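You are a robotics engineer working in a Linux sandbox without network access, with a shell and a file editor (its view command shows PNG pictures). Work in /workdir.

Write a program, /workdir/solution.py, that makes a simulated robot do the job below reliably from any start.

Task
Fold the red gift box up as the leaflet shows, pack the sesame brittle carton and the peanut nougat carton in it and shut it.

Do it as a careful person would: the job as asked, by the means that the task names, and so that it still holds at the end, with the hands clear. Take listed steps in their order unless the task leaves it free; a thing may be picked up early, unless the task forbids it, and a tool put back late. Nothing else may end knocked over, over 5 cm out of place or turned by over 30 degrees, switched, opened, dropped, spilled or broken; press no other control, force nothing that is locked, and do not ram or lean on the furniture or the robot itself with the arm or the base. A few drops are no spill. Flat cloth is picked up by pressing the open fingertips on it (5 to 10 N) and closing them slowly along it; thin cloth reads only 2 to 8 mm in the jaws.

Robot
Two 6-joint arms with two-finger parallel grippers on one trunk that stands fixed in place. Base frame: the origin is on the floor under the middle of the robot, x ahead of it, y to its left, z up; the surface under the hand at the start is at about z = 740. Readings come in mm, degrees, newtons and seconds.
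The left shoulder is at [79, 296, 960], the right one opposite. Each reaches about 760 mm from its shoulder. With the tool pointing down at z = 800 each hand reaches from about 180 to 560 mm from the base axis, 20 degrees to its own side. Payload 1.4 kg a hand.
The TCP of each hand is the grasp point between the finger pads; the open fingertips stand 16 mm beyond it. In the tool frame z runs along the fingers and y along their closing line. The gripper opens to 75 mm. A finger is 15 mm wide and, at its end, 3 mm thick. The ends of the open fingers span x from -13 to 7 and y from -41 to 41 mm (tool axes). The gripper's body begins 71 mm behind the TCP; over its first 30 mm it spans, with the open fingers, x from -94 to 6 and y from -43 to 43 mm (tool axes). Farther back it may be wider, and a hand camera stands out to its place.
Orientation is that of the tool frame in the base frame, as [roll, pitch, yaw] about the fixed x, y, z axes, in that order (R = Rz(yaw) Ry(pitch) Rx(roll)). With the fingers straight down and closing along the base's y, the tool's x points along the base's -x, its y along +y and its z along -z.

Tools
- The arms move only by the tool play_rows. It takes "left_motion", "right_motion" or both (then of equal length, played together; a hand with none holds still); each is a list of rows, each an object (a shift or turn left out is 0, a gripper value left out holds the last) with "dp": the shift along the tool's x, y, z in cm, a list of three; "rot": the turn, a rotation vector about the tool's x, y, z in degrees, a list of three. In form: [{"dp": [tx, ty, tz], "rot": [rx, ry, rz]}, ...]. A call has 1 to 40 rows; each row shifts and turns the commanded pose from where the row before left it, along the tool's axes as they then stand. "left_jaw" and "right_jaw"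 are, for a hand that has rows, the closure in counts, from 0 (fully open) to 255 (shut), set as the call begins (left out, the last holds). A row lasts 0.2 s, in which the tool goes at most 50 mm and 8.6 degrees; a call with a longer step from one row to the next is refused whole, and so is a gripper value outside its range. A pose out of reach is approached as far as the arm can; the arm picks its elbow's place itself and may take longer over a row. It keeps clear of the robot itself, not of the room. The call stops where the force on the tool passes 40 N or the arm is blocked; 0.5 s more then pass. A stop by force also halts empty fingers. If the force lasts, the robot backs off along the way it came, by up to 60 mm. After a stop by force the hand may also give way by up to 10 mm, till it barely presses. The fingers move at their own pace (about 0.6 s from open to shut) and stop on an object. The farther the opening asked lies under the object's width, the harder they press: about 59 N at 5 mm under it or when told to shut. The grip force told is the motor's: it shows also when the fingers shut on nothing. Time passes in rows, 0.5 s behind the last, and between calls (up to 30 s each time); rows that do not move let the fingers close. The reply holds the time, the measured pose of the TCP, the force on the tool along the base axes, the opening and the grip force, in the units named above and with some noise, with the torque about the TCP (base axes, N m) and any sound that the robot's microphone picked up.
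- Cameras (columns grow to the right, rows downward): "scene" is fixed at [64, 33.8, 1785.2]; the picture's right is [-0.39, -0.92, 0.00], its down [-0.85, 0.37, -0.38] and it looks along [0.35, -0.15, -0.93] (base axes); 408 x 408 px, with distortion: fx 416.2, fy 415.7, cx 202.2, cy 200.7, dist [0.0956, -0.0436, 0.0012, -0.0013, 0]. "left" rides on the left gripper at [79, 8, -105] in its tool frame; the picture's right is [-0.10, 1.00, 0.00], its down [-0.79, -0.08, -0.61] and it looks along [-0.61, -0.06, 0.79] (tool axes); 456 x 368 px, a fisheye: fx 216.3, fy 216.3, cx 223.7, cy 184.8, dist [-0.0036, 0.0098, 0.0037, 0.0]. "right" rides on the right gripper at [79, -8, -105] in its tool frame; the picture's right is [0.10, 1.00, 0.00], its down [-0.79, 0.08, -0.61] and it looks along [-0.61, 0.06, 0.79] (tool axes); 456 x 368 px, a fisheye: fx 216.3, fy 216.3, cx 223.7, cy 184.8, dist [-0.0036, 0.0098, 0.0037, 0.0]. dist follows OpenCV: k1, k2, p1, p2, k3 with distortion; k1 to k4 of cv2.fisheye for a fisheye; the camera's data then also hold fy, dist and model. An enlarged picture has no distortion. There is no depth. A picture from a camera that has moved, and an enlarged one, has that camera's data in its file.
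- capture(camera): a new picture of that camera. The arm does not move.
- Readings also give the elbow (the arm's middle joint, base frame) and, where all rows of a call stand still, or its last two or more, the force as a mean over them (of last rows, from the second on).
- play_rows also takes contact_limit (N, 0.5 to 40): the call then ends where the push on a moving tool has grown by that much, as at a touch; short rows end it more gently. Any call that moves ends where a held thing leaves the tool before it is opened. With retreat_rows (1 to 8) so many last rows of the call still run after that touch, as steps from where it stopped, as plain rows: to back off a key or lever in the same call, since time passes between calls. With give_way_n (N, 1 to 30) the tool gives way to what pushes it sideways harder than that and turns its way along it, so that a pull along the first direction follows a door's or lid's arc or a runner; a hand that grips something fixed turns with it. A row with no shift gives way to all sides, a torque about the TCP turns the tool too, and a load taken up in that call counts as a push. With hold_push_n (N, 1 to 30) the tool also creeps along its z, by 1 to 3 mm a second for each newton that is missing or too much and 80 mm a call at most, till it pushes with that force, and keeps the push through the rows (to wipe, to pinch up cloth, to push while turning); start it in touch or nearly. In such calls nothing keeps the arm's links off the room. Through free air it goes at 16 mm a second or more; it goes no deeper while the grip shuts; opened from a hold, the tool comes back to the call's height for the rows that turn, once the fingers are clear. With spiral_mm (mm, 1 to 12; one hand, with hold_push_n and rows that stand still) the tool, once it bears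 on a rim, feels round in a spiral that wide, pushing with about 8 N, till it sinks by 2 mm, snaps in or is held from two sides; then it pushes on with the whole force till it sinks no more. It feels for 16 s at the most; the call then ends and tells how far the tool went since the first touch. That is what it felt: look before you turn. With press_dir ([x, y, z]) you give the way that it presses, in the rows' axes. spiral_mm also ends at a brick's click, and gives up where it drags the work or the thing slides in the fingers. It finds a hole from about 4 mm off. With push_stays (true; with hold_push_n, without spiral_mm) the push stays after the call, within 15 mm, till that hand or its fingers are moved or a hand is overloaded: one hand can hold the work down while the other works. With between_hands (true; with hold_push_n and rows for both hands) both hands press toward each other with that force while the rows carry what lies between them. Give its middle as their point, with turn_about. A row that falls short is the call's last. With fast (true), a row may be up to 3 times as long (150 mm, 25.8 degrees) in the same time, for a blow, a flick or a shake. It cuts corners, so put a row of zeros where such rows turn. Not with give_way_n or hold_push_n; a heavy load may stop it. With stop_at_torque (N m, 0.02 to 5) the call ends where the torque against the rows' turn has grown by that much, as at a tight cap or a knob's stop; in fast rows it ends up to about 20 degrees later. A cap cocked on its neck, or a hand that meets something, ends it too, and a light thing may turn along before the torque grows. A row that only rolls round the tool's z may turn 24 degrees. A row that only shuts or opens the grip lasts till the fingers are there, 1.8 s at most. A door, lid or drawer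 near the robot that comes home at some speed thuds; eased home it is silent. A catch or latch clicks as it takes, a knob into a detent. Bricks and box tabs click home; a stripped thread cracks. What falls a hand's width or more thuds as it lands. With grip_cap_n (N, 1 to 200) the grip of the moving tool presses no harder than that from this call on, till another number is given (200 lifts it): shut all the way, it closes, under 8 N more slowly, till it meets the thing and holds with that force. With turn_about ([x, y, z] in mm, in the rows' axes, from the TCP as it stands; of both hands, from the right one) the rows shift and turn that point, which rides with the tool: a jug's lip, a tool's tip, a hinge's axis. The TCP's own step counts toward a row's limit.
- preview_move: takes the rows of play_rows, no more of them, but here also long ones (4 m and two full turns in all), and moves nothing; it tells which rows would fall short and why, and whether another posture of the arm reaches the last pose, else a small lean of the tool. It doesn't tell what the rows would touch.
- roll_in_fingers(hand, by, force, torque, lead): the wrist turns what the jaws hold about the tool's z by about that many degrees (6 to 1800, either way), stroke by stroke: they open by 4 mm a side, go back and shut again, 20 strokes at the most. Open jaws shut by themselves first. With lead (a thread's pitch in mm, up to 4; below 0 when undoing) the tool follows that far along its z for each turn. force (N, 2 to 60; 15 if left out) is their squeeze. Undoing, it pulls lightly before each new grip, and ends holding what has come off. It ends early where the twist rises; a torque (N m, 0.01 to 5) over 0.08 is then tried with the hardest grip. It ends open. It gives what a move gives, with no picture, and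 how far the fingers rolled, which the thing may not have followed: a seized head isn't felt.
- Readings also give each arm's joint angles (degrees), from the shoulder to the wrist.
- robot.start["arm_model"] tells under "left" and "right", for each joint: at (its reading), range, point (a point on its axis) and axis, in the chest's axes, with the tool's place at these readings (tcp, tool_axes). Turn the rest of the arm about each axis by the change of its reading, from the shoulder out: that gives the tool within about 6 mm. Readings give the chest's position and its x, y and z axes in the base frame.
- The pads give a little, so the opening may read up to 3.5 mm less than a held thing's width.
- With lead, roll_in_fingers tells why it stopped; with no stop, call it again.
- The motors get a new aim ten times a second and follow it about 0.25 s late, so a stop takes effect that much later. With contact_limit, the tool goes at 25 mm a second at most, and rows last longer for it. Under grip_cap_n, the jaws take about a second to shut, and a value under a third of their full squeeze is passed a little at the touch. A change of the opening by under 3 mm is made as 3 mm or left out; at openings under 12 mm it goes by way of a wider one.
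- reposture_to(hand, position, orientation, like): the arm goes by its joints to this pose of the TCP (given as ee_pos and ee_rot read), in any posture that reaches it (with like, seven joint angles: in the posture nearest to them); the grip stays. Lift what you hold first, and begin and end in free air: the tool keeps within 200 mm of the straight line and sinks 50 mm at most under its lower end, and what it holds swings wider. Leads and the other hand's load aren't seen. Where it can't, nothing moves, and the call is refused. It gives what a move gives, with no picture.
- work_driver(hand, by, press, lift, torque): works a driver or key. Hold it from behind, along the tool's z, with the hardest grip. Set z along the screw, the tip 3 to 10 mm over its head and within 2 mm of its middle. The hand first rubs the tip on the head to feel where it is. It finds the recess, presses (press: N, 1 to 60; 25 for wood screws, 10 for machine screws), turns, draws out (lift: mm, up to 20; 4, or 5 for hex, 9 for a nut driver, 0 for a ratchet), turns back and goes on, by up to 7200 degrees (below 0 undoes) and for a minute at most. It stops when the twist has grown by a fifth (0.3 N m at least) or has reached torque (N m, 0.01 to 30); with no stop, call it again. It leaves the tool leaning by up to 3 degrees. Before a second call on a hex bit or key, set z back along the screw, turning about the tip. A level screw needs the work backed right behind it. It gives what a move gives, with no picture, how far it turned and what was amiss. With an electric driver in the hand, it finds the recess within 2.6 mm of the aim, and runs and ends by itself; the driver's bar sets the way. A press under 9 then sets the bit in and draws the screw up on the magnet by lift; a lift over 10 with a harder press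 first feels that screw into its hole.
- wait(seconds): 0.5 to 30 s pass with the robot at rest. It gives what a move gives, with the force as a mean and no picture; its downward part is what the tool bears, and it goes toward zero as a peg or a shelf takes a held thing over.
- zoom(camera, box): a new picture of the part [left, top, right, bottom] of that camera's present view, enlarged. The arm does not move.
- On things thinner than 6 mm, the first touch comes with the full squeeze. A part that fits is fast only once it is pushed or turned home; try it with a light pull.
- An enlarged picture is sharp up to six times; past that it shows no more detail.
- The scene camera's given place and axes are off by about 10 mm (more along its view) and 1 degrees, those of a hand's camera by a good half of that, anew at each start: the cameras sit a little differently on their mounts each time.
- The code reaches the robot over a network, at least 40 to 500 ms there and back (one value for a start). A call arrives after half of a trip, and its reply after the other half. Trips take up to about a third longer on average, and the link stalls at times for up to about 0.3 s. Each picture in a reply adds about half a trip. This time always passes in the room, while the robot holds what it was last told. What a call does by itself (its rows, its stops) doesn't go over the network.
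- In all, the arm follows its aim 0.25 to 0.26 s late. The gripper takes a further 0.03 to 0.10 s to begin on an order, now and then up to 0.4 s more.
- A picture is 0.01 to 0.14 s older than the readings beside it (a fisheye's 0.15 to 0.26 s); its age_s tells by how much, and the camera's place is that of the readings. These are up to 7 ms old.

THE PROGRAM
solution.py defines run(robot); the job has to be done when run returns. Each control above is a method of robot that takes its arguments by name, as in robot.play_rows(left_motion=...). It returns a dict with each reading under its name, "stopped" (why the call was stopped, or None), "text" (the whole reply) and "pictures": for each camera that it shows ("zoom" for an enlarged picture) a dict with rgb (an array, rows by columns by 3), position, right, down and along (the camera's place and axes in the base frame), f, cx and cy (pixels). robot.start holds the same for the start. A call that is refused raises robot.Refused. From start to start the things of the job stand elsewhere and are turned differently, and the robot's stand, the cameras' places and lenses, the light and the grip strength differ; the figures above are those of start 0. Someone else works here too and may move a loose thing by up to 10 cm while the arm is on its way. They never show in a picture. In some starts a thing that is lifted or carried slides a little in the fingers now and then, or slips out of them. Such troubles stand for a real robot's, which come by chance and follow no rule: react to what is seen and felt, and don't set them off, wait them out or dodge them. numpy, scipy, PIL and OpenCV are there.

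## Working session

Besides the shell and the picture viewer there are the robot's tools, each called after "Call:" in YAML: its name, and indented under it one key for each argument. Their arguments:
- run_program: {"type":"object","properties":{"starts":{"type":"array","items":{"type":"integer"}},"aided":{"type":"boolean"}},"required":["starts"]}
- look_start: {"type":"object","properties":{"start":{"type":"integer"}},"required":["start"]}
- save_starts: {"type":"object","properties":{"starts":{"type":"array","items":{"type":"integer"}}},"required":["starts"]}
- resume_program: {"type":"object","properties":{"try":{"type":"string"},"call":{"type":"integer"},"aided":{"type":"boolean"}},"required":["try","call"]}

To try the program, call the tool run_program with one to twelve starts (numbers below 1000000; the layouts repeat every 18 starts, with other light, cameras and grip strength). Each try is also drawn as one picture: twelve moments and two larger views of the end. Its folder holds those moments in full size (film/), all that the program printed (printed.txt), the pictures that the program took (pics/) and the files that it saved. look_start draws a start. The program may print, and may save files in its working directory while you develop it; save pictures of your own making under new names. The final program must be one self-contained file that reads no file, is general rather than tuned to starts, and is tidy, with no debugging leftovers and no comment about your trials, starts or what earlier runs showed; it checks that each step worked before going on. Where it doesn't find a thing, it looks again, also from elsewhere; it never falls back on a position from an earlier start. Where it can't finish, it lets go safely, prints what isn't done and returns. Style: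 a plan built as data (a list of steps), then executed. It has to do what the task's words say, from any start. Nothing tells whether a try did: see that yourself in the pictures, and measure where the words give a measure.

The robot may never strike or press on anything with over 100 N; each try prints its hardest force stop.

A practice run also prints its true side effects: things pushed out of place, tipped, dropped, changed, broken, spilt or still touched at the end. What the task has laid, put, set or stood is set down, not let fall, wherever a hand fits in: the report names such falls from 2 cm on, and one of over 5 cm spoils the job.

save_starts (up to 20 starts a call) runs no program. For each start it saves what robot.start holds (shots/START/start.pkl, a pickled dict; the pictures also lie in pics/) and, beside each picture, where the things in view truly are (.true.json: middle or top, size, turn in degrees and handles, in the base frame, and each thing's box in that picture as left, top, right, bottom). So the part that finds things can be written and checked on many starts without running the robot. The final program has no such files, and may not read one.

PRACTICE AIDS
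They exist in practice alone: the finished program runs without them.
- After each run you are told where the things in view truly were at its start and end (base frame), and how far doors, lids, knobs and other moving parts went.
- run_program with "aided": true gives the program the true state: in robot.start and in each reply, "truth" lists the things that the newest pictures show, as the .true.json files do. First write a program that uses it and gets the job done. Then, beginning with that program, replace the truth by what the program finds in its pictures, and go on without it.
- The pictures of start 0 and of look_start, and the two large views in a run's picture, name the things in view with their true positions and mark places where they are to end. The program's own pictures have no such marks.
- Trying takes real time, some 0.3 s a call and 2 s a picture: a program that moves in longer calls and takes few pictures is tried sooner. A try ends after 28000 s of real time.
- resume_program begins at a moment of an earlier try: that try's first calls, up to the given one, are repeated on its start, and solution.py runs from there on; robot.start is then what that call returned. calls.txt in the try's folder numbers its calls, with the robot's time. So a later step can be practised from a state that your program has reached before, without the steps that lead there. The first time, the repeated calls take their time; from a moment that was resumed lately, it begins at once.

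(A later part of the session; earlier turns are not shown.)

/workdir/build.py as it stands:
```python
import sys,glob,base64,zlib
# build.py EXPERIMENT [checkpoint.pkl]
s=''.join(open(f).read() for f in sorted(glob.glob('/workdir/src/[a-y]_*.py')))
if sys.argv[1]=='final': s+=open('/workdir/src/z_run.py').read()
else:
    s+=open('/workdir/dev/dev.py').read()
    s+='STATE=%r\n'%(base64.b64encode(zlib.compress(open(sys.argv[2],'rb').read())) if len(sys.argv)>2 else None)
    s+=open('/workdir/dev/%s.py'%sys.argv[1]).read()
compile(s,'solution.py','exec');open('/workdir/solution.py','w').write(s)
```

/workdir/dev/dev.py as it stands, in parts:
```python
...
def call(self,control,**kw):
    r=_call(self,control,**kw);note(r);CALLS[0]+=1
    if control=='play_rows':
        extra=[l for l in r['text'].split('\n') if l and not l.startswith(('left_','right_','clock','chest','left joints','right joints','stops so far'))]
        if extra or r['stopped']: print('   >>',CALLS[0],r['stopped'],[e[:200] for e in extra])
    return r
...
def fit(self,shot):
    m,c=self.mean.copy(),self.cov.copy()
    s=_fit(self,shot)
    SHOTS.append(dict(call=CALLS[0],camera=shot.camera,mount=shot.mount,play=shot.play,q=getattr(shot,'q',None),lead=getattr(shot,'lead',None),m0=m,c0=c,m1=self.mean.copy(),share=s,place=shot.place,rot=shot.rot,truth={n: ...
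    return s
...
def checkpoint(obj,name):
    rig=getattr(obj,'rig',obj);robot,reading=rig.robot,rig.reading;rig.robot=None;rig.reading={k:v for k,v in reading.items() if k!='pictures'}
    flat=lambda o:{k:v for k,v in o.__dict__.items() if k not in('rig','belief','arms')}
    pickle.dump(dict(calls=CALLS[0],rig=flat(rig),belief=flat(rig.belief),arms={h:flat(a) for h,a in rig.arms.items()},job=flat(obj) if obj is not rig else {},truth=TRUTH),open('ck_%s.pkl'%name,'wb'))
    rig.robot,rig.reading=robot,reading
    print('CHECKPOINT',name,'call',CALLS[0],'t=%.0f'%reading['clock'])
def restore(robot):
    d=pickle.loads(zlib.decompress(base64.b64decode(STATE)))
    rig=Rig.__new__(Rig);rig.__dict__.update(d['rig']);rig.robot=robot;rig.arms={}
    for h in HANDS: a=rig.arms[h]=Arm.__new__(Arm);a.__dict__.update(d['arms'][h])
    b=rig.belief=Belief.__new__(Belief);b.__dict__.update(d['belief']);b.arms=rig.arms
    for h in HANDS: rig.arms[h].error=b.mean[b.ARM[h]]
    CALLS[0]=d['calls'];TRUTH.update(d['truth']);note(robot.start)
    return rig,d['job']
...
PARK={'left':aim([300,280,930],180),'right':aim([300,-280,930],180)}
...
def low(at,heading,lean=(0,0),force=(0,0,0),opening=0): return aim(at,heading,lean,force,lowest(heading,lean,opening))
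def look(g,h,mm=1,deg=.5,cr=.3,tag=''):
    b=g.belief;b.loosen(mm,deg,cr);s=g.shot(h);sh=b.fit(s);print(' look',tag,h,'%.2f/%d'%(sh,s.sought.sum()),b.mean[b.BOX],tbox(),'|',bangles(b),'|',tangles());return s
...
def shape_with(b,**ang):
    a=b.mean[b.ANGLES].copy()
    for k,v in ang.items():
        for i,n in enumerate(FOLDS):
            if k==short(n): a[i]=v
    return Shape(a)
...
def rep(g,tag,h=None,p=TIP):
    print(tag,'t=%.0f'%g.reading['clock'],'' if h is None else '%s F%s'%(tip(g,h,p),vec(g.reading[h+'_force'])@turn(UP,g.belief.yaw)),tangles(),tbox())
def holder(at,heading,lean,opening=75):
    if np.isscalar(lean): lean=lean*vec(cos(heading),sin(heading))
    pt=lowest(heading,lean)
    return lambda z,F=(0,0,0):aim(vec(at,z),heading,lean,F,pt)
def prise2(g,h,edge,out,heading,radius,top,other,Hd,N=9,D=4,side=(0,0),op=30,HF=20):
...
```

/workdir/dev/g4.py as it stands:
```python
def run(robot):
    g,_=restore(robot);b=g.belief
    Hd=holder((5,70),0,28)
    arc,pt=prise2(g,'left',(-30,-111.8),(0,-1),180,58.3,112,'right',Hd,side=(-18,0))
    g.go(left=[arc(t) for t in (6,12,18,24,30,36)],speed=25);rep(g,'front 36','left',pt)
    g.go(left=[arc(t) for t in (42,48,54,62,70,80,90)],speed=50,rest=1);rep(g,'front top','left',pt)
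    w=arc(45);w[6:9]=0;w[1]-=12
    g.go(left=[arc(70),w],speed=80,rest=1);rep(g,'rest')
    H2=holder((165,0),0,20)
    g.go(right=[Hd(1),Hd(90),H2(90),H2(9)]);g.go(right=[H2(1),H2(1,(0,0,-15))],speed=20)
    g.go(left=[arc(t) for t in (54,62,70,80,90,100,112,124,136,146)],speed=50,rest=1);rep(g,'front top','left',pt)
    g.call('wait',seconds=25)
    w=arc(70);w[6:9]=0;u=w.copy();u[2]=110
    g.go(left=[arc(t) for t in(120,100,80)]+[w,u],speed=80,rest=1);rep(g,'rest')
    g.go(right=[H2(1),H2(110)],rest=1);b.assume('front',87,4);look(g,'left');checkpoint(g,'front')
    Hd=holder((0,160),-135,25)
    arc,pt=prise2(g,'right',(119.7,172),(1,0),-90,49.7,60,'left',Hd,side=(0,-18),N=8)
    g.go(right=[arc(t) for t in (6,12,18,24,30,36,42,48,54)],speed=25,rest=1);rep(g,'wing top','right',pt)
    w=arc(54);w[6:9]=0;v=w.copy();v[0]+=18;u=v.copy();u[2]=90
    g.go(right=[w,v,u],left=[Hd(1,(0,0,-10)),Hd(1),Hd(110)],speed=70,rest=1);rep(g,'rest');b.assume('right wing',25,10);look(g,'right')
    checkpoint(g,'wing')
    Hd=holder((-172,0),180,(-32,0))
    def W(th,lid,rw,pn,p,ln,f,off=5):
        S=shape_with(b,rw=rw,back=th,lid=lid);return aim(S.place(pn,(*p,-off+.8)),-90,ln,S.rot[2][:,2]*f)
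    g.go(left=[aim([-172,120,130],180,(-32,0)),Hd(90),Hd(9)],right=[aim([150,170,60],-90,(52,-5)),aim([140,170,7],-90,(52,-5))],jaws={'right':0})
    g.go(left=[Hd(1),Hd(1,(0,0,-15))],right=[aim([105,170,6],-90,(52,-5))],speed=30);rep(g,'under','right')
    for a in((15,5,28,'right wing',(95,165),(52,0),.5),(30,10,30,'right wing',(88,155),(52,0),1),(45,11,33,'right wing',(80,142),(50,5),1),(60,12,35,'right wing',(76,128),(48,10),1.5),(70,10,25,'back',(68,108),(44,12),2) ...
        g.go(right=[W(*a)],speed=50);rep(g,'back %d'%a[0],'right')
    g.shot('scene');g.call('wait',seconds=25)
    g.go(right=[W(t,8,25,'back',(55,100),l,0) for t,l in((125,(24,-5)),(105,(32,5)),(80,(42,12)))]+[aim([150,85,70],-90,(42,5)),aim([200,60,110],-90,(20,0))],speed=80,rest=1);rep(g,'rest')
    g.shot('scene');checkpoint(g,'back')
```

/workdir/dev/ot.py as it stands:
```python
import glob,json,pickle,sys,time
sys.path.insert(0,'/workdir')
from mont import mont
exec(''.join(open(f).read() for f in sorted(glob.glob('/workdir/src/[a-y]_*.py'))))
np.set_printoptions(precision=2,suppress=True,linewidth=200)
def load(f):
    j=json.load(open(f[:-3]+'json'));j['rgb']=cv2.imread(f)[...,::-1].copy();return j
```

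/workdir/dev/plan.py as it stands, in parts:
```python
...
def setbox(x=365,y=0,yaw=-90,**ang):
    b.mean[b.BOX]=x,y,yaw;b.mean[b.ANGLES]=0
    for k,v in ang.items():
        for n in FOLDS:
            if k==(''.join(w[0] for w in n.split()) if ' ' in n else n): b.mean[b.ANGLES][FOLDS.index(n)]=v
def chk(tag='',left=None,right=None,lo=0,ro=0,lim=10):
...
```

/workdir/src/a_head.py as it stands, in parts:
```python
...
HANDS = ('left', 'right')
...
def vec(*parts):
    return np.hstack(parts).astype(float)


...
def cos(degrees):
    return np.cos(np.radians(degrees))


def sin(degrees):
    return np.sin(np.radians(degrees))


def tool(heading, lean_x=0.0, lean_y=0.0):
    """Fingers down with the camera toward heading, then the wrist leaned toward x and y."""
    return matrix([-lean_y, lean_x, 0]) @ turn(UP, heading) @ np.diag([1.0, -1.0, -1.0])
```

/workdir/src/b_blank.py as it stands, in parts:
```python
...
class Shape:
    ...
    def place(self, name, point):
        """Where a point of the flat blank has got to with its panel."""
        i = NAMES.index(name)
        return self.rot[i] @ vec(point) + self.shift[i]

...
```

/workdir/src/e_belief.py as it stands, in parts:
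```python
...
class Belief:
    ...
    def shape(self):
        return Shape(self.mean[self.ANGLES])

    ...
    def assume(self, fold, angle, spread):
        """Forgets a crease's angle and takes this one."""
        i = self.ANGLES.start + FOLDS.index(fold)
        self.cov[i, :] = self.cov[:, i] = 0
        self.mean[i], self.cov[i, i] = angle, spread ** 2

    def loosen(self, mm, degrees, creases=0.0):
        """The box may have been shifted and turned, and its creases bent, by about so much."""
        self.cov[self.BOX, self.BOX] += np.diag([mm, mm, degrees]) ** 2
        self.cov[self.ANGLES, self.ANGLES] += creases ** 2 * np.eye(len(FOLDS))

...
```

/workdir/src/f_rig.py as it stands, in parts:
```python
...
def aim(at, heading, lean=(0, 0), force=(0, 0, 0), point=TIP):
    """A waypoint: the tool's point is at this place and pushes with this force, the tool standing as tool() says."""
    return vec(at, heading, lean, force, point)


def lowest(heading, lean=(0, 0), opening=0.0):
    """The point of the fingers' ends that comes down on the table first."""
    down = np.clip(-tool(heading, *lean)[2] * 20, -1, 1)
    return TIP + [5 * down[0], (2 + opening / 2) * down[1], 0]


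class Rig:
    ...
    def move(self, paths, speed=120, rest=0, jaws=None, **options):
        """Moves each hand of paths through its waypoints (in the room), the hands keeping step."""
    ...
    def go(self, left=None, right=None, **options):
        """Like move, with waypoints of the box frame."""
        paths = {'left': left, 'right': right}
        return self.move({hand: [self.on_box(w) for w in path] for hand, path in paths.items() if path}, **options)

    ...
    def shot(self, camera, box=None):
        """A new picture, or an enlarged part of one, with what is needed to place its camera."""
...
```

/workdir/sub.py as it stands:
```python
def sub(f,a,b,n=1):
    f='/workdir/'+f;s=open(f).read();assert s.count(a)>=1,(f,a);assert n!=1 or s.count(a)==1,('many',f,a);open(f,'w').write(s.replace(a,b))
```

```bash
cd /workdir && python3 - <<'E'
from sub import sub
sub('dev/dev.py','''    return lambda z,F=(0,0,0):aim(vec(at,z),heading,lean,F,pt)''','''    back=-tool(heading,*lean)[:,2]
    return lambda z,F=(0,0,0):aim(vec(at,1)+back*(z-1)/back[2],heading,lean,F,pt)''')
s=open('dev/g4.py').read()
a=s.index("    Hd=holder((5,70)");c=s.index("    Hd=holder((0,160),-135,25)")
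s=s[:a]+s[c:].replace('(0,160),-135,25','(-45,165),-145,25')
open('dev/g5.py','w').write(s)
E
cat > /tmp/c1.py <<'E'
exec(open('/workdir/dev/plan.py').read())
for cx in (290,395):
    setbox(cx,front=87);ln=25*vec(cos(-145),sin(-145))
    chk('wing',aim([-45,165,1.6],-145,ln,(4,0,-20)),aim([119.7,172,0],-90,(7,-18),(-10,0,-4),point=vec(1,15,16)),75,30)
    chk('wing',aim([-45,165,1.6],-145,ln,(4,0,-20)),aim([110,172,25],-90,(16,-18),(-8,0,-2),point=vec(1,15,16)),75,30)
E
python3 /tmp/c1.py;python3 build.py g5 runs/027_start14/ck_front.pkl
```

```text
wing | cmd room 67 dev 94 | l room 72(J4)  | cmd room 74 dev 52 | r room 71(J4)  | gap 72 finger-plate cmd 32 finger-plate
wing | cmd room 67 dev 94 | l room 72(J4)  | cmd room 72 dev 39 | r room 72(J3)  | gap 71 finger-plate cmd 43 finger-plate
wing | cmd room 45 dev 119 | l room 51(J4)  | cmd room 54 dev 63 | r room 52(J4)  | gap 72 finger-plate cmd 26 finger-plate
wing | cmd room 45 dev 119 | l room 51(J4)  | cmd room 56 dev 48 | r room 54(J4)  | gap 70 finger-plate cmd 35 finger-plate
```

Call:
resume_program:
  try: "027_start14"
  call: 47
  aided: true

```text
start 14: the program crashed; ended at 134 s after 7 calls; force stops 0; side effects: none; picture: runs/028_start14/film.png
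truly, at the start (base frame, mm): red gift box middle [423.0, 9.0, 741.0], turned -83.0 degrees; sesame brittle carton middle [407.0, 272.0, 749.0], turned 161.0 degrees; red gift box inside top [427.0, 9.0, 742.0], turned -83.0 degrees; peanut nougat carton middle [515.0, 231.0, 749.0], turned -90.0 degrees; price ticket middle [436.0, -440.0, 768.0], turned -90.0 degrees; ticket rest middle [435.0, -440.0, 749.0], turned -90.0 degrees; catch cup middle [385.0, -549.0, 757.0], turned -82.0 degrees; wheel housing middle [515.0, -540.0, 783.0], turned -96.0 degrees; red gift box left inner wall middle [403.0, 177.0, 741.0], turned to 0.0 degrees (shut 90.0, open 0.0); red gift box left wall top middle [406.0, 147.0, 741.0], turned to 0.0 degrees (shut 90.0, open 0.0); red gift box left front ear middle [331.0, 98.0, 741.0], turned to -0.0 degrees (shut 90.0, open 0.0); red gift box left outer wall middle [410.0, 116.0, 741.0], turned to -0.0 degrees (shut 90.0, open 0.0); green lead middle [422.0, 440.0, 742.0]; dispenser stand middle [483.0, -680.0, 790.0], turned -90.0 degrees; red gift box left back ear middle [491.0, 117.0, 741.0], turned to 0.0 degrees (shut 90.0, open 0.0); red gift box front wall middle [342.0, -1.0, 741.0], turned to 0.0 degrees (shut 90.0, open 0.0)
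truly, at the end (base frame, mm): red gift box middle [395.0, -1.0, 741.0], turned -89.0 degrees; sesame brittle carton middle [407.0, 272.0, 749.0], turned 161.0 degrees; red gift box inside top [399.0, -1.0, 742.0], turned -89.0 degrees; peanut nougat carton middle [515.0, 231.0, 749.0], turned -90.0 degrees; red gift box right lid wing middle [563.0, -88.0, 743.0], turned to 5.7 degrees (shut 90.0, open 0.0); red gift box left lid wing middle [558.0, 95.0, 741.0], turned to 0.2 degrees (shut 90.0, open 0.0); red gift box left back ear middle [474.0, 100.0, 741.0], turned to 0.2 degrees (shut 90.0, open 0.0); red gift box right back ear middle [479.0, -98.0, 741.0], turned to 0.2 degrees (shut 90.0, open 0.0); red gift box lid middle [559.0, 3.0, 741.0], turned to 0.1 degrees (shut 90.0, open 0.0); red gift box back wall middle [478.0, 1.0, 741.0], turned to -0.1 degrees (shut 90.0, open 0.0); red gift box tuck flap middle [637.0, 5.0, 741.0], turned to 0.1 degrees (shut 90.0, open 0.0); red gift box left outer wall middle [392.0, 107.0, 741.0], turned to 0.0 degrees (shut 90.0, open 0.0); red gift box left wall top middle [392.0, 138.0, 741.0], turned to 0.1 degrees (shut 90.0, open 0.0); red gift box left inner wall middle [391.0, 169.0, 741.0], turned to -0.0 degrees (shut 90.0, open 0.0); red gift box right outer wall middle [398.0, -108.0, 741.0], turned to 0.0 degrees (shut 90.0, open 0.0); red gift box right wall top middle [399.0, -140.0, 741.0], turned to -0.5 degrees (shut 90.0, open 0.0)
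truly, parts that move: red gift box left inner wall turns from 90 (shut) to 0 (open) degrees: 0 at the start, 0 to 0 on the way, -0 at the end; red gift box left wall top turns from 90 (shut) to 0 (open) degrees: 0 at the start, 0 to 0.1 on the way, 0.1 at the end; red gift box left front ear turns from 90 (shut) to 0 (open) degrees: -0 at the start, -8.1 to -0 on the way, -0.9 at the end; red gift box left outer wall turns from 90 (shut) to 0 (open) degrees: -0 at the start, -0 to -0 on the way, 0 at the end; red gift box left back ear turns from 90 (shut) to 0 (open) degrees: 0 at the start, 0 to 0.2 on the way, 0.2 at the end; red gift box front wall turns from 90 (shut) to 0 (open) degrees: 0 at the start, 0 to 145 on the way, 86.5 at the end; red gift box right outer wall turns from 90 (shut) to 0 (open) degrees: -0 at the start, -0.1 to -0 on the way, 0 at the end; red gift box right wall top turns from 90 (shut) to 0 (open) degrees: 0.1 at the start, -0.5 to 0.1 on the way, -0.5 at the end
 look  right 1.00/85 [395.3  -1.2 -88.7] ([395.0, -1.0, 741.0], -89.0, 0) | front=86.3(2.0) | 
engaged t=126 [114.  174.9   1.2] F[6.9 1.3 1.3]  ([395.0, -1.0, 741.0], -89.0, 0)
wing top t=129 [ 86.6 173.9  33.6] F[-0.9  0.3  0.5] rw=5.7 ([395.0, -1.0, 741.0], -89.0, 0)
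rest t=134  rw=5.7 ([395.0, -1.0, 741.0], -89.0, 0)
 look  right 1.00/131 [395.7  -1.2 -88.6] ([395.0, -1.0, 741.0], -89.0, 0) | front=86.3(2.0) rw=6.0(1.1) | rw=5.7
CHECKPOINT wing call 54 t=134
Traceback (most recent call last):
  File "solution.py", line 802, in run
    g.go(left=[aim([-172,120,130],180,(-32,0)),Hd(90),Hd(9)],right=[aim([150,170,60],-90,(52,-5)),aim([140,170,7],-90,(52,-5))],jaws={'right':0})
    ~~~~^^^^^^^^^^^^^^^^^^^^^^^^^^^^^^^^^^^^^^^^^^^^^^^^^^^^^^^^^^^^^^^^^^^^^^^^^^^^^^^^^^^^^^^^^^^^^^^^^^^^^^^^^^^^^^^^^^^^^^^^^^^^^^^^^^^^^^^^^
  File "solution.py", line 635, in go
    return self.move({hand: [self.on_box(w) for w in path] for hand, path in paths.items() if path}, **options)
           ~~~~~~~~~^^^^^^^^^^^^^^^^^^^^^^^^^^^^^^^^^^^^^^^^^^^^^^^^^^^^^^^^^^^^^^^^^^^^^^^^^^^^^^^^^^^^^^^^^^^
  File "solution.py", line 617, in move
    rows[hand].append(self.row(hand, plan[k - 1] + t * (plan[k] - plan[k - 1])))
                      ~~~~~~~~^^^^^^^^^^^^^^^^^^^^^^^^^^^^^^^^^^^^^^^^^^^^^^^^^
  File "solution.py", line 591, in row
    raise GiveUp(f'the {hand} hand cannot reach {np.round(waypoint[:6])}')
<run_path>.GiveUp: the right hand cannot reach [ 569. -147.  800.  181.   -4.  -52.]
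```

```bash
cd /workdir && cat >> dev/dev.py <<'E'

def prise3(g,h,edge,out,heading,radius,top,other,Hd,N=8,D=4,side=(0,0),op=30,HF=20,first=20):
    b=g.belief;out=vec(out,0);edge=vec(edge,0);side=vec(side)
    pt=lowest(heading,side+7*out[:2]);pt[1]=op/2*np.sign(tool(heading)[:,1]@out)
    W=lambda r,z,f=0,up=0,bk=7:aim(edge+out*r+[0,0,z],heading,side+bk*out[:2],-f*out+[0,0,up],pt)
    g.go(**{h:[W(3,50),W(3,9)],other:[Hd(60),Hd(9)]},jaws={h:op,other:75},rest=1);look(g,h)
    g.go(**{h:[W(3,0),W(3,-.5,0,-D)],other:[Hd(1),Hd(1,(0,0,-HF))]},speed=20)
    g.go(**{h:[W(-1,-.5,N+2,-D),W(-1,-.5,N,-D/2)],other:[Hd(1,N*.5*out+[0,0,-HF])]},speed=25);rep(g,'engaged',h,pt)
    A=lambda th,n,s,be:W(radius*(cos(th)-1)-s*sin(be),radius*sin(th)-s*cos(be),n*cos(th),1.5-n*sin(th),be)
    g.go(**{h:[A(th,N,0,np.interp(th,[6,36],[7,20])) for th in np.linspace(0,first,4)[1:]]},speed=40);rep(g,'first',h,pt)
    g.go(**{h:[W(8,radius*sin(first),bk=12),W(8,8,bk=15)]},speed=60);rep(g,' rest',h,pt)
    g.go(**{h:[W(6,0,bk=15),W(4,-.5,0,-2,15),W(-1,-.5,5,-2,15)]},speed=25);rep(g,'engaged',h,pt)
    def arc(th):
        n=np.interp(th,[0,24,54],[5,5,0]);be=np.interp(th,[6,36],[15,20]);s=np.interp(th,[5,24,70],[4,5,12]);ft=np.interp(th,[24,54],[0,2])
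        r,z=(radius*cos(th)-s*sin(be),radius*sin(th)-s*cos(be)) if th<=70 else ((radius-12)*cos(th)+.8*sin(th),(radius-12)*sin(th))
        return W(r-radius,z,n*cos(th)+ft*sin(th),np.interp(th,[0,24,54],[1.5,1.5,0])-n*sin(th)+ft*cos(th),be)
    g.go(**{h:[arc(t) for t in np.arange(12,top+1,6)]},speed=40);rep(g,'top',h,pt)
    w=arc(top);w[6:9]=0;v=w.copy();v[:3]=edge+out*8+[0,0,w[2]];u=v.copy();u[2]=70
    g.go(**{h:[w,v,u],other:[Hd(1,(0,0,-HF)),Hd(1),Hd(80)]},speed=70,rest=1);rep(g,' rest')
E
python3 - <<'E'
s=open('dev/g5.py').read()
a=s.index("    arc,pt=prise2");c=s.index("    checkpoint(g,'wing')")
s=s[:a]+'''    prise3(g,'right',(119.7,168),(1,0),-90,49.7,54,'left',Hd,side=(0,-15))
    b.assume('right wing',25,10);look(g,'right')
'''+s[c:]
s=s.replace('(52,-5)','(50,-15)').replace('[150,170,60]','[140,160,50]').replace('[140,170,7]','[135,162,7]').replace('[105,170,6]','[102,162,6]').replace('(95,165),(52,0)','(95,160),(50,-10)').replace('(88,155),(52,0)','(88,152),(50,-5)')
open('dev/g5.py','w').write(s)
E
python3 build.py g5 runs/027_start14/ck_front.pkl
```

```text
(no output)
```

Call:
resume_program:
  try: "027_start14"
  call: 47
  aided: true

```text
start 14: the program ran to its end; ended at 188 s after 25 calls; force stops 0; side effects: gift box left inner is still touched; picture: runs/029_start14/film.png
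truly, at the start (base frame, mm): red gift box middle [423.0, 9.0, 741.0], turned -83.0 degrees; sesame brittle carton middle [407.0, 272.0, 749.0], turned 161.0 degrees; red gift box inside top [427.0, 9.0, 742.0], turned -83.0 degrees; peanut nougat carton middle [515.0, 231.0, 749.0], turned -90.0 degrees; price ticket middle [436.0, -440.0, 768.0], turned -90.0 degrees; ticket rest middle [435.0, -440.0, 749.0], turned -90.0 degrees; catch cup middle [385.0, -549.0, 757.0], turned -82.0 degrees; wheel housing middle [515.0, -540.0, 783.0], turned -96.0 degrees; red gift box left inner wall middle [403.0, 177.0, 741.0], turned to 0.0 degrees (shut 90.0, open 0.0); red gift box left wall top middle [406.0, 147.0, 741.0], turned to 0.0 degrees (shut 90.0, open 0.0); red gift box left front ear middle [331.0, 98.0, 741.0], turned to -0.0 degrees (shut 90.0, open 0.0); red gift box left outer wall middle [410.0, 116.0, 741.0], turned to -0.0 degrees (shut 90.0, open 0.0); green lead middle [422.0, 440.0, 742.0]; dispenser stand middle [483.0, -680.0, 790.0], turned -90.0 degrees; red gift box left back ear middle [491.0, 117.0, 741.0], turned to 0.0 degrees (shut 90.0, open 0.0); red gift box front wall middle [342.0, -1.0, 741.0], turned to 0.0 degrees (shut 90.0, open 0.0)
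truly, at the end (base frame, mm): red gift box middle [395.0, -1.0, 741.0], turned -89.0 degrees; sesame brittle carton middle [407.0, 272.0, 749.0], turned 161.0 degrees; red gift box inside top [399.0, -1.0, 742.0], turned -89.0 degrees; peanut nougat carton middle [515.0, 231.0, 749.0], turned -90.0 degrees; red gift box left inner wall middle [391.0, 168.0, 741.0], turned to 0.3 degrees (shut 90.0, open 0.0); red gift box left wall top middle [392.0, 137.0, 741.0], turned to -0.3 degrees (shut 90.0, open 0.0); red gift box left outer wall middle [393.0, 106.0, 741.0], turned to -0.1 degrees (shut 90.0, open 0.0); red gift box left front ear middle [337.0, 97.0, 768.0], turned to -0.9 degrees (shut 90.0, open 0.0); red gift box left back ear middle [474.0, 100.0, 741.0], turned to 0.2 degrees (shut 90.0, open 0.0); red gift box right inner wall middle [400.0, -171.0, 741.0], turned to 0.5 degrees (shut 90.0, open 0.0); red gift box right wall top middle [399.0, -140.0, 741.0], turned to -0.5 degrees (shut 90.0, open 0.0); red gift box right back ear middle [479.0, -99.0, 741.0], turned to 0.2 degrees (shut 90.0, open 0.0); red gift box right outer wall middle [398.0, -109.0, 741.0], turned to 0.0 degrees (shut 90.0, open 0.0); red gift box right front ear middle [342.0, -102.0, 768.0], turned to -0.9 degrees (shut 90.0, open 0.0); red gift box front wall middle [340.0, -3.0, 770.0], turned to 86.4 degrees (shut 90.0, open 0.0); red gift box left lid wing middle [558.0, 94.0, 741.0], turned to 0.5 degrees (shut 90.0, open 0.0)
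truly, parts that move: red gift box left inner wall turns from 90 (shut) to 0 (open) degrees: 0 at the start, 0 to 0.3 on the way, 0.3 at the end; red gift box left wall top turns from 90 (shut) to 0 (open) degrees: 0 at the start, -0.3 to 0.1 on the way, -0.3 at the end; red gift box left front ear turns from 90 (shut) to 0 (open) degrees: -0 at the start, -0.9 to -0 on the way, -0.9 at the end; red gift box left outer wall turns from 90 (shut) to 0 (open) degrees: -0 at the start, -0.1 to -0 on the way, -0.1 at the end; red gift box left back ear turns from 90 (shut) to 0 (open) degrees: 0 at the start, 0 to 0.2 on the way, 0.2 at the end; red gift box front wall turns from 90 (shut) to 0 (open) degrees: 0 at the start, 0 to 86.5 on the way, 86.4 at the end; red gift box right inner wall turns from 90 (shut) to 0 (open) degrees: 0.6 at the start, 0.5 to 0.6 on the way, 0.5 at the end; red gift box right wall top turns from 90 (shut) to 0 (open) degrees: -0.5 at the start, -0.5 to -0.5 on the way, -0.5 at the end
 look  right 0.98/84 [394.9  -0.9 -88.6] ([395.0, -1.0, 741.0], -89.0, 0) | front=86.3(2.0) | 
engaged t=126 [114.6 169.6   0.6] F[6.1 5.5 2.8]  ([396.0, -1.0, 741.0], -89.0, 0)
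first t=127 [111.5 168.1  11.8] F[4.4 7.3 0.5] rw=13.0 ([396.0, -1.0, 741.0], -89.0, 0)
 rest t=129 [129.1 170.1   7.9] F[-2.7  6.5 -1.9]  ([396.0, -1.0, 741.0], -89.0, 0)
engaged t=131 [116.3 168.3   0.7] F[5.5 2.1 5.6]  ([396.0, -1.0, 741.0], -89.0, 0)
top t=133 [ 83.2 168.2  31.2] F[ 0.4 -2.8 -0.5]  ([396.0, -1.0, 741.0], -89.0, 0)
 rest t=138   ([395.0, -1.0, 741.0], -89.0, 0)
 look  right 1.00/136 [395.   -1.2 -88.6] ([395.0, -1.0, 741.0], -89.0, 0) | front=86.3(2.0) | 
CHECKPOINT wing call 57 t=138
under t=146 [102.  163.    5.9] F[ 0.2  1.6 -1.6] lfe=-0.9 ([395.0, -1.0, 741.0], -89.0, 0)
back 15 t=147 [ 93.8 152.5  40.9] F[ 0.3  0.6 -1.3] lfe=-0.9 ([395.0, -1.0, 741.0], -89.0, 0)
back 30 t=149 [ 84.8 129.1  60.4] F[-0.2  6.2 -1.4] lfe=-0.9 ([395.0, -1.0, 741.0], -89.0, 0)
back 45 t=150 [ 78.2 106.4  68.4] F[ 0.2 -5.2  1.1] lfe=-0.9 ([395.0, -1.0, 741.0], -89.0, 0)
back 60 t=151 [74.8 83.  69.7] F[0.4 3.3 0.3] lfe=-0.9 ([395.0, -1.0, 741.0], -89.0, 0)
back 70 t=152 [65.3 65.1 49.5] F[ 1.  -4.3  0.7] lfe=-0.9 rfe=-0.9 ([395.0, -1.0, 741.0], -89.0, 0)
back 80 t=154 [59.4 51.9 46.8] F[ 0.1 -0.2 -0.3] lfe=-0.9 rfe=-0.9 ([395.0, -1.0, 741.0], -89.0, 0)
back 110 t=155 [56.3 22.2 39.8] F[ 0.3  2.7 -0.4] front=86.5 lfe=-0.9 rfe=-0.9 ([395.0, -1.0, 741.0], -89.0, 0)
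back 130 t=156 [61.1  6.7 29.4] F[-1.8  3.8 -1.1] front=86.5 lfe=-0.9 rfe=-0.9 ([395.0, -1.0, 741.0], -89.0, 0)
back 146 t=157 [61.7 -1.8 19.2] F[-1.6  5.4 -1.2] front=86.5 lfe=-0.9 rfe=-0.9 ([395.0, -1.0, 741.0], -89.0, 0)
rest t=188  front=86.4 lfe=-0.9 rfe=-0.9 ([395.0, -1.0, 741.0], -89.0, 0)
CHECKPOINT back call 72 t=188
```

```bash
cd /workdir && cat >> dev/dev.py <<'E'

def prise4(g,h,edge,out,heading,radius,top,other,Hd,N=10,D=4,side=(0,0),op=30,HF=20,be=7,steps=1):
    b=g.belief;out=vec(out,0);edge=vec(edge,0);side=vec(side)
    pt=lowest(heading,side+be*out[:2]);pt[1]=op/2*np.sign(tool(heading)[:,1]@out)
    W=lambda r,z,f=0,up=0:aim(edge+out*r+[0,0,z],heading,side+be*out[:2],-f*out+[0,0,up],pt)
    g.go(**{h:[W(3,50),W(3,9)],other:[Hd(60),Hd(9)]},jaws={h:op,other:75},rest=1);b.loosen(1,.5);b.fit(g.shot(h))
    g.go(**{h:[W(3,0),W(3,-.5,0,-D)],other:[Hd(1),Hd(1,(0,0,-HF))]},speed=20)
    g.go(**{h:[W(-1,-.5,N,-D),W(-1,-.5,N,-D/2)],other:[Hd(1,N*.5*out+[0,0,-HF])]},speed=25);rep(g,'engaged',h,pt)
    A=lambda th,n:W(radius*(cos(th)-1),radius*sin(th),n*cos(th),2-n*sin(th))
    for part in np.array_split(np.linspace(0,top,9)[1:],steps):
        g.go(**{h:[A(th,N) for th in part]},speed=40);rep(g,' at %.0f'%part[-1],h,pt)
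    g.go(**{h:[A(top,0),W(8,radius*sin(top)),W(8,60)],other:[Hd(1,(0,0,-HF)),Hd(1),Hd(80)]},speed=70,rest=1);g.shot(h);rep(g,' rest')
E
cat > dev/g6.py <<'E'
def run(robot):
    g,_=restore(robot);b=g.belief
    prise4(g,'right',(119.7,168),(1,0),-90,49.7,40,'left',holder((-45,165),-145,25),side=(0,-15),steps=4)
    checkpoint(g,'wing')
    prise4(g,'left',(-119.7,168),(-1,0),-90,49.7,40,'right',holder((25,165),-35,25),side=(0,-15),N=12,steps=1)
    g.move({h:[PARK[h]] for h in HANDS})
    prise4(g,'right',(197,10),(1,0),-90,58,40,'left',holder((-20,15),180,25),steps=2)
    g.move({h:[PARK[h]] for h in HANDS})
    prise4(g,'left',(-197,10),(-1,0),-90,58,40,'right',holder((20,15),0,25),N=12,steps=1)
E
python3 build.py g6 runs/027_start14/ck_front.pkl
```

```text
(no output)
```

Call:
resume_program:
  try: "027_start14"
  call: 47
  aided: true

```text
start 14: the program ran to its end; ended at 201 s after 36 calls; force stops 0; side effects: none; picture: runs/030_start14/film.png
truly, at the start (base frame, mm): red gift box middle [423.0, 9.0, 741.0], turned -83.0 degrees; sesame brittle carton middle [407.0, 272.0, 749.0], turned 161.0 degrees; red gift box inside top [427.0, 9.0, 742.0], turned -83.0 degrees; peanut nougat carton middle [515.0, 231.0, 749.0], turned -90.0 degrees; price ticket middle [436.0, -440.0, 768.0], turned -90.0 degrees; ticket rest middle [435.0, -440.0, 749.0], turned -90.0 degrees; catch cup middle [385.0, -549.0, 757.0], turned -82.0 degrees; wheel housing middle [515.0, -540.0, 783.0], turned -96.0 degrees; red gift box left inner wall middle [403.0, 177.0, 741.0], turned to 0.0 degrees (shut 90.0, open 0.0); red gift box left wall top middle [406.0, 147.0, 741.0], turned to 0.0 degrees (shut 90.0, open 0.0); red gift box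 left front ear middle [331.0, 98.0, 741.0], turned to -0.0 degrees (shut 90.0, open 0.0); red gift box left outer wall middle [410.0, 116.0, 741.0], turned to -0.0 degrees (shut 90.0, open 0.0); green lead middle [422.0, 440.0, 742.0]; dispenser stand middle [483.0, -680.0, 790.0], turned -90.0 degrees; red gift box left back ear middle [491.0, 117.0, 741.0], turned to 0.0 degrees (shut 90.0, open 0.0); red gift box front wall middle [342.0, -1.0, 741.0], turned to 0.0 degrees (shut 90.0, open 0.0)
truly, at the end (base frame, mm): red gift box middle [393.0, -13.0, 741.0], turned -95.0 degrees; sesame brittle carton middle [407.0, 272.0, 749.0], turned 161.0 degrees; red gift box inside top [397.0, -13.0, 742.0], turned -95.0 degrees; peanut nougat carton middle [515.0, 231.0, 749.0], turned -90.0 degrees; red gift box left inner wall middle [407.0, 156.0, 741.0], turned to -0.7 degrees (shut 90.0, open 0.0); red gift box left wall top middle [404.0, 125.0, 742.0], turned to -0.5 degrees (shut 90.0, open 0.0); red gift box front wall middle [337.0, -8.0, 770.0], turned to 86.1 degrees (shut 90.0, open 0.0); red gift box right outer wall middle [384.0, -120.0, 741.0], turned to 0.0 degrees (shut 90.0, open 0.0); red gift box right front ear middle [329.0, -107.0, 768.0], turned to -0.9 degrees (shut 90.0, open 0.0); red gift box left outer wall middle [402.0, 94.0, 741.0], turned to 0.6 degrees (shut 90.0, open 0.0); red gift box left front ear middle [345.0, 91.0, 768.0], turned to -0.9 degrees (shut 90.0, open 0.0); red gift box back wall middle [475.0, -20.0, 741.0], turned to 0.0 degrees (shut 90.0, open 0.0); red gift box right back ear middle [465.0, -119.0, 741.0], turned to 0.4 degrees (shut 90.0, open 0.0); red gift box right wall top middle [381.0, -151.0, 741.0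], turned to 0.5 degrees (shut 90.0, open 0.0); red gift box right inner wall middle [379.0, -182.0, 742.0], turned to 0.5 degrees (shut 90.0, open 0.0); red gift box left back ear middle [481.0, 79.0, 741.0], turned to 0.2 degrees (shut 90.0, open 0.0)
truly, parts that move: red gift box left inner wall turns from 90 (shut) to 0 (open) degrees: 0 at the start, -0.7 to 0 on the way, -0.7 at the end; red gift box left wall top turns from 90 (shut) to 0 (open) degrees: 0 at the start, -0.5 to 0.1 on the way, -0.5 at the end; red gift box left front ear turns from 90 (shut) to 0 (open) degrees: -0 at the start, -0.9 to -0 on the way, -0.9 at the end; red gift box left outer wall turns from 90 (shut) to 0 (open) degrees: -0 at the start, -0 to 0.8 on the way, 0.6 at the end; red gift box left back ear turns from 90 (shut) to 0 (open) degrees: 0 at the start, 0 to 0.2 on the way, 0.2 at the end; red gift box front wall turns from 90 (shut) to 0 (open) degrees: 0 at the start, 0 to 86.5 on the way, 86.1 at the end; red gift box right inner wall turns from 90 (shut) to 0 (open) degrees: 0.6 at the start, 0.2 to 0.6 on the way, 0.5 at the end; red gift box right wall top turns from 90 (shut) to 0 (open) degrees: -0.5 at the start, -0.5 to 0.5 on the way, 0.5 at the end
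engaged t=125 [113.4 169.6   0.8] F[8.2 5.7 2.8]  ([395.0, -1.0, 741.0], -89.0, 0)
 at 10 t=127 [111.7 170.7  11.2] F[8.5 3.9 0.1] rw=10.8 ([395.0, -1.0, 741.0], -89.0, 0)
 at 20 t=128 [111.8 170.   12.5] F[ 7.5  2.4 -1.2] rw=13.1 ([395.0, -1.0, 741.0], -89.0, 0)
 at 30 t=129 [106.4 169.6  27.3] F[10.4 -6.3  5.1] rw=33.3 ([395.0, -1.0, 741.0], -89.0, 0)
 at 40 t=130 [105.7 170.   28.4] F[6.7 1.9 3.6] rw=33.9 ([395.0, -1.0, 741.0], -89.0, 0)
 rest t=135  rw=13.4 ([395.0, -1.0, 741.0], -89.0, 0)
CHECKPOINT wing call 57 t=135
   >> 61 None ['left hand out of reach, approached as far as the arm can: row 5 (row 5: the arm would meet the other arm; short by 4.0 mm and 1.0 degrees)']
engaged t=146 [-117.6  166.9    1.1] F[-0.1  1.4  2.3] rw=13.4 ([396.0, -1.0, 741.0], -88.0, 0)
 at 40 t=149 [-77.7 167.9  13.8] F[-7.4 -1.5 -2.3] rw=13.4 ([392.0, -13.0, 741.0], -95.0, 0)
 rest t=156  rw=13.4 ([392.0, -13.0, 741.0], -95.0, 0)
engaged t=170 [143.6   9.9   3.6] F[ 0.9 -3.5  2. ] front=86.1 lfe=-0.9 rfe=-0.9 ([392.0, -13.0, 741.0], -95.0, 0)
 at 20 t=172 [142.4   8.1  20.3] F[-0.1  0.5 -2. ] front=86.1 lfe=-0.9 rfe=-0.9 ([392.0, -13.0, 741.0], -95.0, 0)
 at 40 t=173 [141.4   5.3  29.4] F[-0.  -0.5 -2.7] front=86.1 lfe=-0.9 rfe=-0.9 ([392.0, -13.0, 741.0], -95.0, 0)
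 rest t=179  front=86.1 lfe=-0.9 rfe=-0.9 ([392.0, -13.0, 741.0], -95.0, 0)
engaged t=193 [-181.7    9.7    2.2] F[-12.2  -1.8   2.2] front=86.1 lfe=-0.9 rfe=-0.9 ([392.0, -13.0, 741.0], -95.0, 0)
 at 40 t=196 [-138.9    6.4   33.9] F[-1.5 -2.9  0.7] front=86.1 lo=0.8 lfe=-0.9 rfe=-0.9 ([392.0, -13.0, 741.0], -95.0, 0)
 rest t=201  front=86.1 lfe=-0.9 rfe=-0.9 ([393.0, -13.0, 741.0], -95.0, 0)
```

```bash
cd /workdir && cat > dev/g7.py <<'E'
def run(robot):
    g,_=restore(robot);b=g.belief
    b.assume('right wing',15,10);look(g,'right')
    Hd=holder((-172,0),180,30)
    def W(th,lid,rw,pn,p,ln,f,off=5):
        S=shape_with(b,rw=rw,back=th,lid=lid);return aim(S.place(pn,(*p,-off+.8)),-90,ln,S.rot[2][:,2]*f)
    g.go(left=[aim([-172,100,130],180,(-30,0)),Hd(90),Hd(9)],right=[aim([140,160,40],-90,(45,-15)),aim([135,165,9],-90,(45,-15))],jaws={'right':0})
    g.go(left=[Hd(1),Hd(1,(0,0,-15))],right=[low([130,168,1],-90,(45,-15),(0,0,-1))],speed=20);rep(g,'down','right')
    g.go(right=[low([108,168,1],-90,(45,-15),(-1,0,-1))],speed=30);rep(g,'under','right')
    for a in((10,5,20,'right wing',(100,165),(48,-12),.5),(20,8,25,'right wing',(92,160),(50,-10),.5),(30,10,30,'right wing',(88,152),(50,-5),1),(45,11,33,'right wing',(80,142),(50,5),1),(60,12,35,'right wing',(76,128),(48,10),1.5),(70,10,25,'back',(68,108),(44,12),2),(80,8,25,'back',(62,100),(40,15),2.5),(110,8,25,'back',(55,100),(30,5),3),(130,8,25,'back',(55,100),(24,-5),3),(146,8,25,'back',(55,100),(20,-10),3)):
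        g.go(right=[W(*a)],speed=50);rep(g,'back %d'%a[0],'right')
    g.shot('scene');g.call('wait',seconds=25)
    g.go(right=[W(t,8,25,'back',(55,100),l,0) for t,l in((125,(24,-5)),(105,(32,5)),(80,(42,12)))]+[aim([150,85,70],-90,(42,5)),aim([200,20,110],-90,(20,0))],speed=80,rest=1);rep(g,'rest')
    g.shot('scene');rep(g,'rest');checkpoint(g,'back')
E
python3 build.py g7 runs/030_start14/ck_wing.pkl
```

```text
(no output)
```

Call:
resume_program:
  try: "030_start14"
  call: 57
  aided: true

```text
start 14: the program ran to its end; ended at 188 s after 18 calls; force stops 0; side effects: gift box left inner is still touched; picture: runs/031_start14/film.png
truly, at the start (base frame, mm): red gift box middle [423.0, 9.0, 741.0], turned -83.0 degrees; sesame brittle carton middle [407.0, 272.0, 749.0], turned 161.0 degrees; red gift box inside top [427.0, 9.0, 742.0], turned -83.0 degrees; peanut nougat carton middle [515.0, 231.0, 749.0], turned -90.0 degrees; price ticket middle [436.0, -440.0, 768.0], turned -90.0 degrees; ticket rest middle [435.0, -440.0, 749.0], turned -90.0 degrees; catch cup middle [385.0, -549.0, 757.0], turned -82.0 degrees; wheel housing middle [515.0, -540.0, 783.0], turned -96.0 degrees; red gift box left inner wall middle [403.0, 177.0, 741.0], turned to 0.0 degrees (shut 90.0, open 0.0); red gift box left wall top middle [406.0, 147.0, 741.0], turned to 0.0 degrees (shut 90.0, open 0.0); red gift box left front ear middle [331.0, 98.0, 741.0], turned to -0.0 degrees (shut 90.0, open 0.0); red gift box left outer wall middle [410.0, 116.0, 741.0], turned to -0.0 degrees (shut 90.0, open 0.0); green lead middle [422.0, 440.0, 742.0]; dispenser stand middle [483.0, -680.0, 790.0], turned -90.0 degrees; red gift box left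 back ear middle [491.0, 117.0, 741.0], turned to 0.0 degrees (shut 90.0, open 0.0); red gift box front wall middle [342.0, -1.0, 741.0], turned to 0.0 degrees (shut 90.0, open 0.0)
truly, at the end (base frame, mm): red gift box middle [396.0, -2.0, 741.0], turned -88.0 degrees; sesame brittle carton middle [407.0, 272.0, 749.0], turned 161.0 degrees; red gift box inside top [400.0, -2.0, 742.0], turned -88.0 degrees; peanut nougat carton middle [515.0, 231.0, 749.0], turned -90.0 degrees; red gift box left inner wall middle [391.0, 168.0, 741.0], turned to 0.6 degrees (shut 90.0, open 0.0); red gift box left wall top middle [392.0, 137.0, 741.0], turned to -0.1 degrees (shut 90.0, open 0.0); red gift box left outer wall middle [393.0, 106.0, 741.0], turned to -0.6 degrees (shut 90.0, open 0.0); red gift box left front ear middle [338.0, 96.0, 769.0], turned to -0.9 degrees (shut 90.0, open 0.0); red gift box left back ear middle [474.0, 100.0, 742.0], turned to 1.2 degrees (shut 90.0, open 0.0); red gift box right inner wall middle [401.0, -171.0, 741.0], turned to 0.5 degrees (shut 90.0, open 0.0); red gift box right wall top middle [400.0, -140.0, 741.0], turned to -0.5 degrees (shut 90.0, open 0.0); red gift box right outer wall middle [399.0, -109.0, 741.0], turned to 0.0 degrees (shut 90.0, open 0.0); red gift box right front ear middle [343.0, -103.0, 769.0], turned to -0.9 degrees (shut 90.0, open 0.0); red gift box right back ear middle [480.0, -99.0, 741.0], turned to 0.1 degrees (shut 90.0, open 0.0); red gift box front wall middle [341.0, -3.0, 770.0], turned to 86.4 degrees (shut 90.0, open 0.0); red gift box left lid wing middle [559.0, 94.0, 742.0], turned to 1.0 degrees (shut 90.0, open 0.0)
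truly, parts that move: red gift box left inner wall turns from 90 (shut) to 0 (open) degrees: 0 at the start, 0 to 5.1 on the way, 0.6 at the end; red gift box left wall top turns from 90 (shut) to 0 (open) degrees: 0 at the start, -0.1 to 5.4 on the way, -0.1 at the end; red gift box left front ear turns from 90 (shut) to 0 (open) degrees: -0 at the start, -0.9 to -0 on the way, -0.9 at the end; red gift box left outer wall turns from 90 (shut) to 0 (open) degrees: -0 at the start, -0.8 to 2 on the way, -0.6 at the end; red gift box left back ear turns from 90 (shut) to 0 (open) degrees: 0 at the start, 0 to 1.4 on the way, 1.2 at the end; red gift box front wall turns from 90 (shut) to 0 (open) degrees: 0 at the start, 0 to 86.5 on the way, 86.4 at the end; red gift box right inner wall turns from 90 (shut) to 0 (open) degrees: 0.6 at the start, 0.5 to 0.6 on the way, 0.5 at the end; red gift box right wall top turns from 90 (shut) to 0 (open) degrees: -0.5 at the start, -0.5 to -0.5 on the way, -0.5 at the end
 look  right 0.99/109 [395.4  -1.  -88.5] ([395.0, -1.0, 741.0], -89.0, 0) | front=86.3(2.0) rw=13.5(1.1) | rw=13.4
down t=143 [131.2 168.4   2.9] F[ 2.  -4.   2.8] lfe=-0.9 rw=13.4 ([395.0, -1.0, 741.0], -89.0, 0)
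under t=144 [113.  173.2   3.7] F[4.4 3.7 2.7] lfe=-0.9 rw=14.2 ([396.0, -1.0, 741.0], -89.0, 0)
back 10 t=146 [104.  165.1  27.6] F[ 1.3  7.9 -2. ] lo=1.4 li=0.8 lfe=-0.9 lbe=1.0 rw=32.7 ([396.0, -1.0, 746.0], -88.0, 3)
back 20 t=147 [ 95.7 153.   44.9] F[ 1.9  7.6 -2.1] back=0.9 lid=1.7 lo=2.0 lt=3.1 li=2.4 lfe=-0.9 lbe=1.4 rw=31.8 ([396.0, 0.0, 757.0], -88.0, 7)
back 30 t=148 [ 88.9 130.9  58.7] F[ 1.1 -4.4  0.3] back=1.8 lid=1.3 lo=2.0 lt=5.4 li=5.1 lfe=-0.9 lbe=1.4 rw=25.2 ([396.0, 1.0, 769.0], -88.0, 13)
back 45 t=149 [ 77.9 105.   69.4] F[-0.6 -7.6  1. ] lo=-0.8 lfe=-0.9 lbe=1.3 rw=15.0 ([396.0, -2.0, 742.0], -88.0, 0)
back 60 t=151 [75.5 84.4 70.7] F[ 0.5  2.4 -0.2] lo=-0.8 lfe=-0.9 lbe=1.3 rw=15.0 ([396.0, -2.0, 742.0], -88.0, 0)
back 70 t=152 [64.9 67.  50.7] F[-0.6  4.1 -1. ] lo=-0.8 lfe=-0.9 lbe=1.3 rfe=-0.9 rw=15.0 ([396.0, -2.0, 742.0], -88.0, 0)
back 80 t=153 [60.3 52.7 48.1] F[ 1.6 -9.5  0.8] lo=-0.8 lfe=-0.9 lbe=1.3 rfe=-0.9 rw=15.0 ([396.0, -2.0, 742.0], -88.0, 0)
back 110 t=154 [56.8 21.8 40. ] F[ 1.1 -2.  -0.4] front=86.4 lfe=-0.9 lbe=1.3 rfe=-0.9 ([396.0, -2.0, 742.0], -88.0, 0)
back 130 t=156 [60.3  7.  28.7] F[-0.7  5.1 -0.3] front=86.4 lfe=-0.9 lbe=1.3 rfe=-0.9 ([396.0, -2.0, 742.0], -88.0, 0)
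back 146 t=157 [61.7 -1.6 19.4] F[-1.   3.1 -1.1] front=86.4 lfe=-0.9 lbe=1.3 rfe=-0.9 ([396.0, -2.0, 742.0], -88.0, 0)
rest t=188  front=86.4 lfe=-0.9 lbe=1.2 lw=1.0 rfe=-0.9 ([396.0, -2.0, 741.0], -88.0, 0)
rest t=188  front=86.4 lfe=-0.9 lbe=1.2 lw=1.0 rfe=-0.9 ([396.0, -2.0, 741.0], -88.0, 0)
CHECKPOINT back call 75 t=188
```

```bash
cd /workdir && cat > /tmp/c1.py <<'E'
exec(open('/workdir/dev/plan.py').read())
for cx in (290,395):
  for th,lid,rw,pn,p,ln in ((60,12,35,'right wing',(82,135),(48,5)),(85,12,35,'right wing',(78,125),(45,10))):
    setbox(cx,front=35,rw=rw,back=th,lid=lid);q=b.shape.place(pn,(*p,-5))
    for H in (aim([-25,-12,1.6],-150,28*vec(cos(-150),sin(-150)),(0,0,-15)),):
        chk('%d %s'%(th,q),H,aim(q,-90,ln),60,0,lim=20)
  for th in(30,90,144):
    setbox(cx,front=th,back=87,lid=10,rw=25);q=b.shape.place('front',(30,-99.5,-4))
    chk('front %d'%th,aim([-172,0,1.6],180,(-30,0),(0,0,-15)),aim(q,0,(10,-25)),75,0,lim=20)
E
python3 /tmp/c1.py | sed 's/cmd room.*dev [0-9]* | l room//'
```

```text
60 [83. 88. 74.] |  40(J3) tip/front=8 finger/front=17 | r room 40(J5) tip/lid=10 tip/right_wing=-1 finger/right_wing=5 plate/right_wing=16 | gap 94 finger-tip cmd 94 finger-tip
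85 [80. 57. 72.] |  40(J3) tip/front=8 finger/front=17 finger/lid=-0 plate/lid=2 plate/tuck=18 j5/tuck=0 | r room 42(J5) tip/back=10 tip/lid=7 tip/right_back_ear=12 tip/right_wing=-0 finger/right_wing=14 | gap 81 finger-tip cmd 81 finger-tip
front 30 |  30(J3) finger/left_wing=9 plate/left_wing=10 | r room 40(J3) tip/front=-1 finger/front=11 | gap 86 finger-plate cmd 86 finger-plate
front 90 |  30(J3) finger/left_wing=9 plate/left_wing=10 | r room 43(J3) tip/front=1 finger/front=15 | gap 83 finger-finger cmd 83 finger-finger
front 144 |  30(J3) finger/left_wing=9 plate/left_wing=10 | r room 45(J3) tip/front=3 | gap 76 finger-plate cmd 76 finger-plate
60 [83. 88. 74.] |  61(J3) tip/front=8 finger/front=17 | r room 37(J4) tip/lid=10 tip/right_wing=-1 finger/right_wing=5 plate/right_wing=16 | gap 94 finger-tip cmd 94 finger-tip
85 [80. 57. 72.] |  61(J3) tip/front=8 finger/front=17 finger/lid=-0 plate/lid=2 plate/tuck=18 j5/tuck=-9 j5/left_wing=16 | r room 33(J4) tip/back=10 tip/lid=7 tip/right_back_ear=12 tip/right_wing=-0 finger/right_wing=14 | gap 81 finger-tip cmd 81 finger-tip
front 30 |  43(J6) finger/left_wing=9 plate/left_wing=10 | r room 48(J3) tip/front=-1 finger/front=11 | gap 86 finger-plate cmd 86 finger-plate
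front 90 |  43(J6) finger/left_wing=9 plate/left_wing=10 | r room 54(J3) tip/front=1 finger/front=15 | gap 83 finger-finger cmd 83 finger-finger
front 144 |  43(J6) finger/left_wing=9 plate/left_wing=10 | r room 59(J3) tip/front=3 | gap 76 finger-plate cmd 76 finger-plate
```

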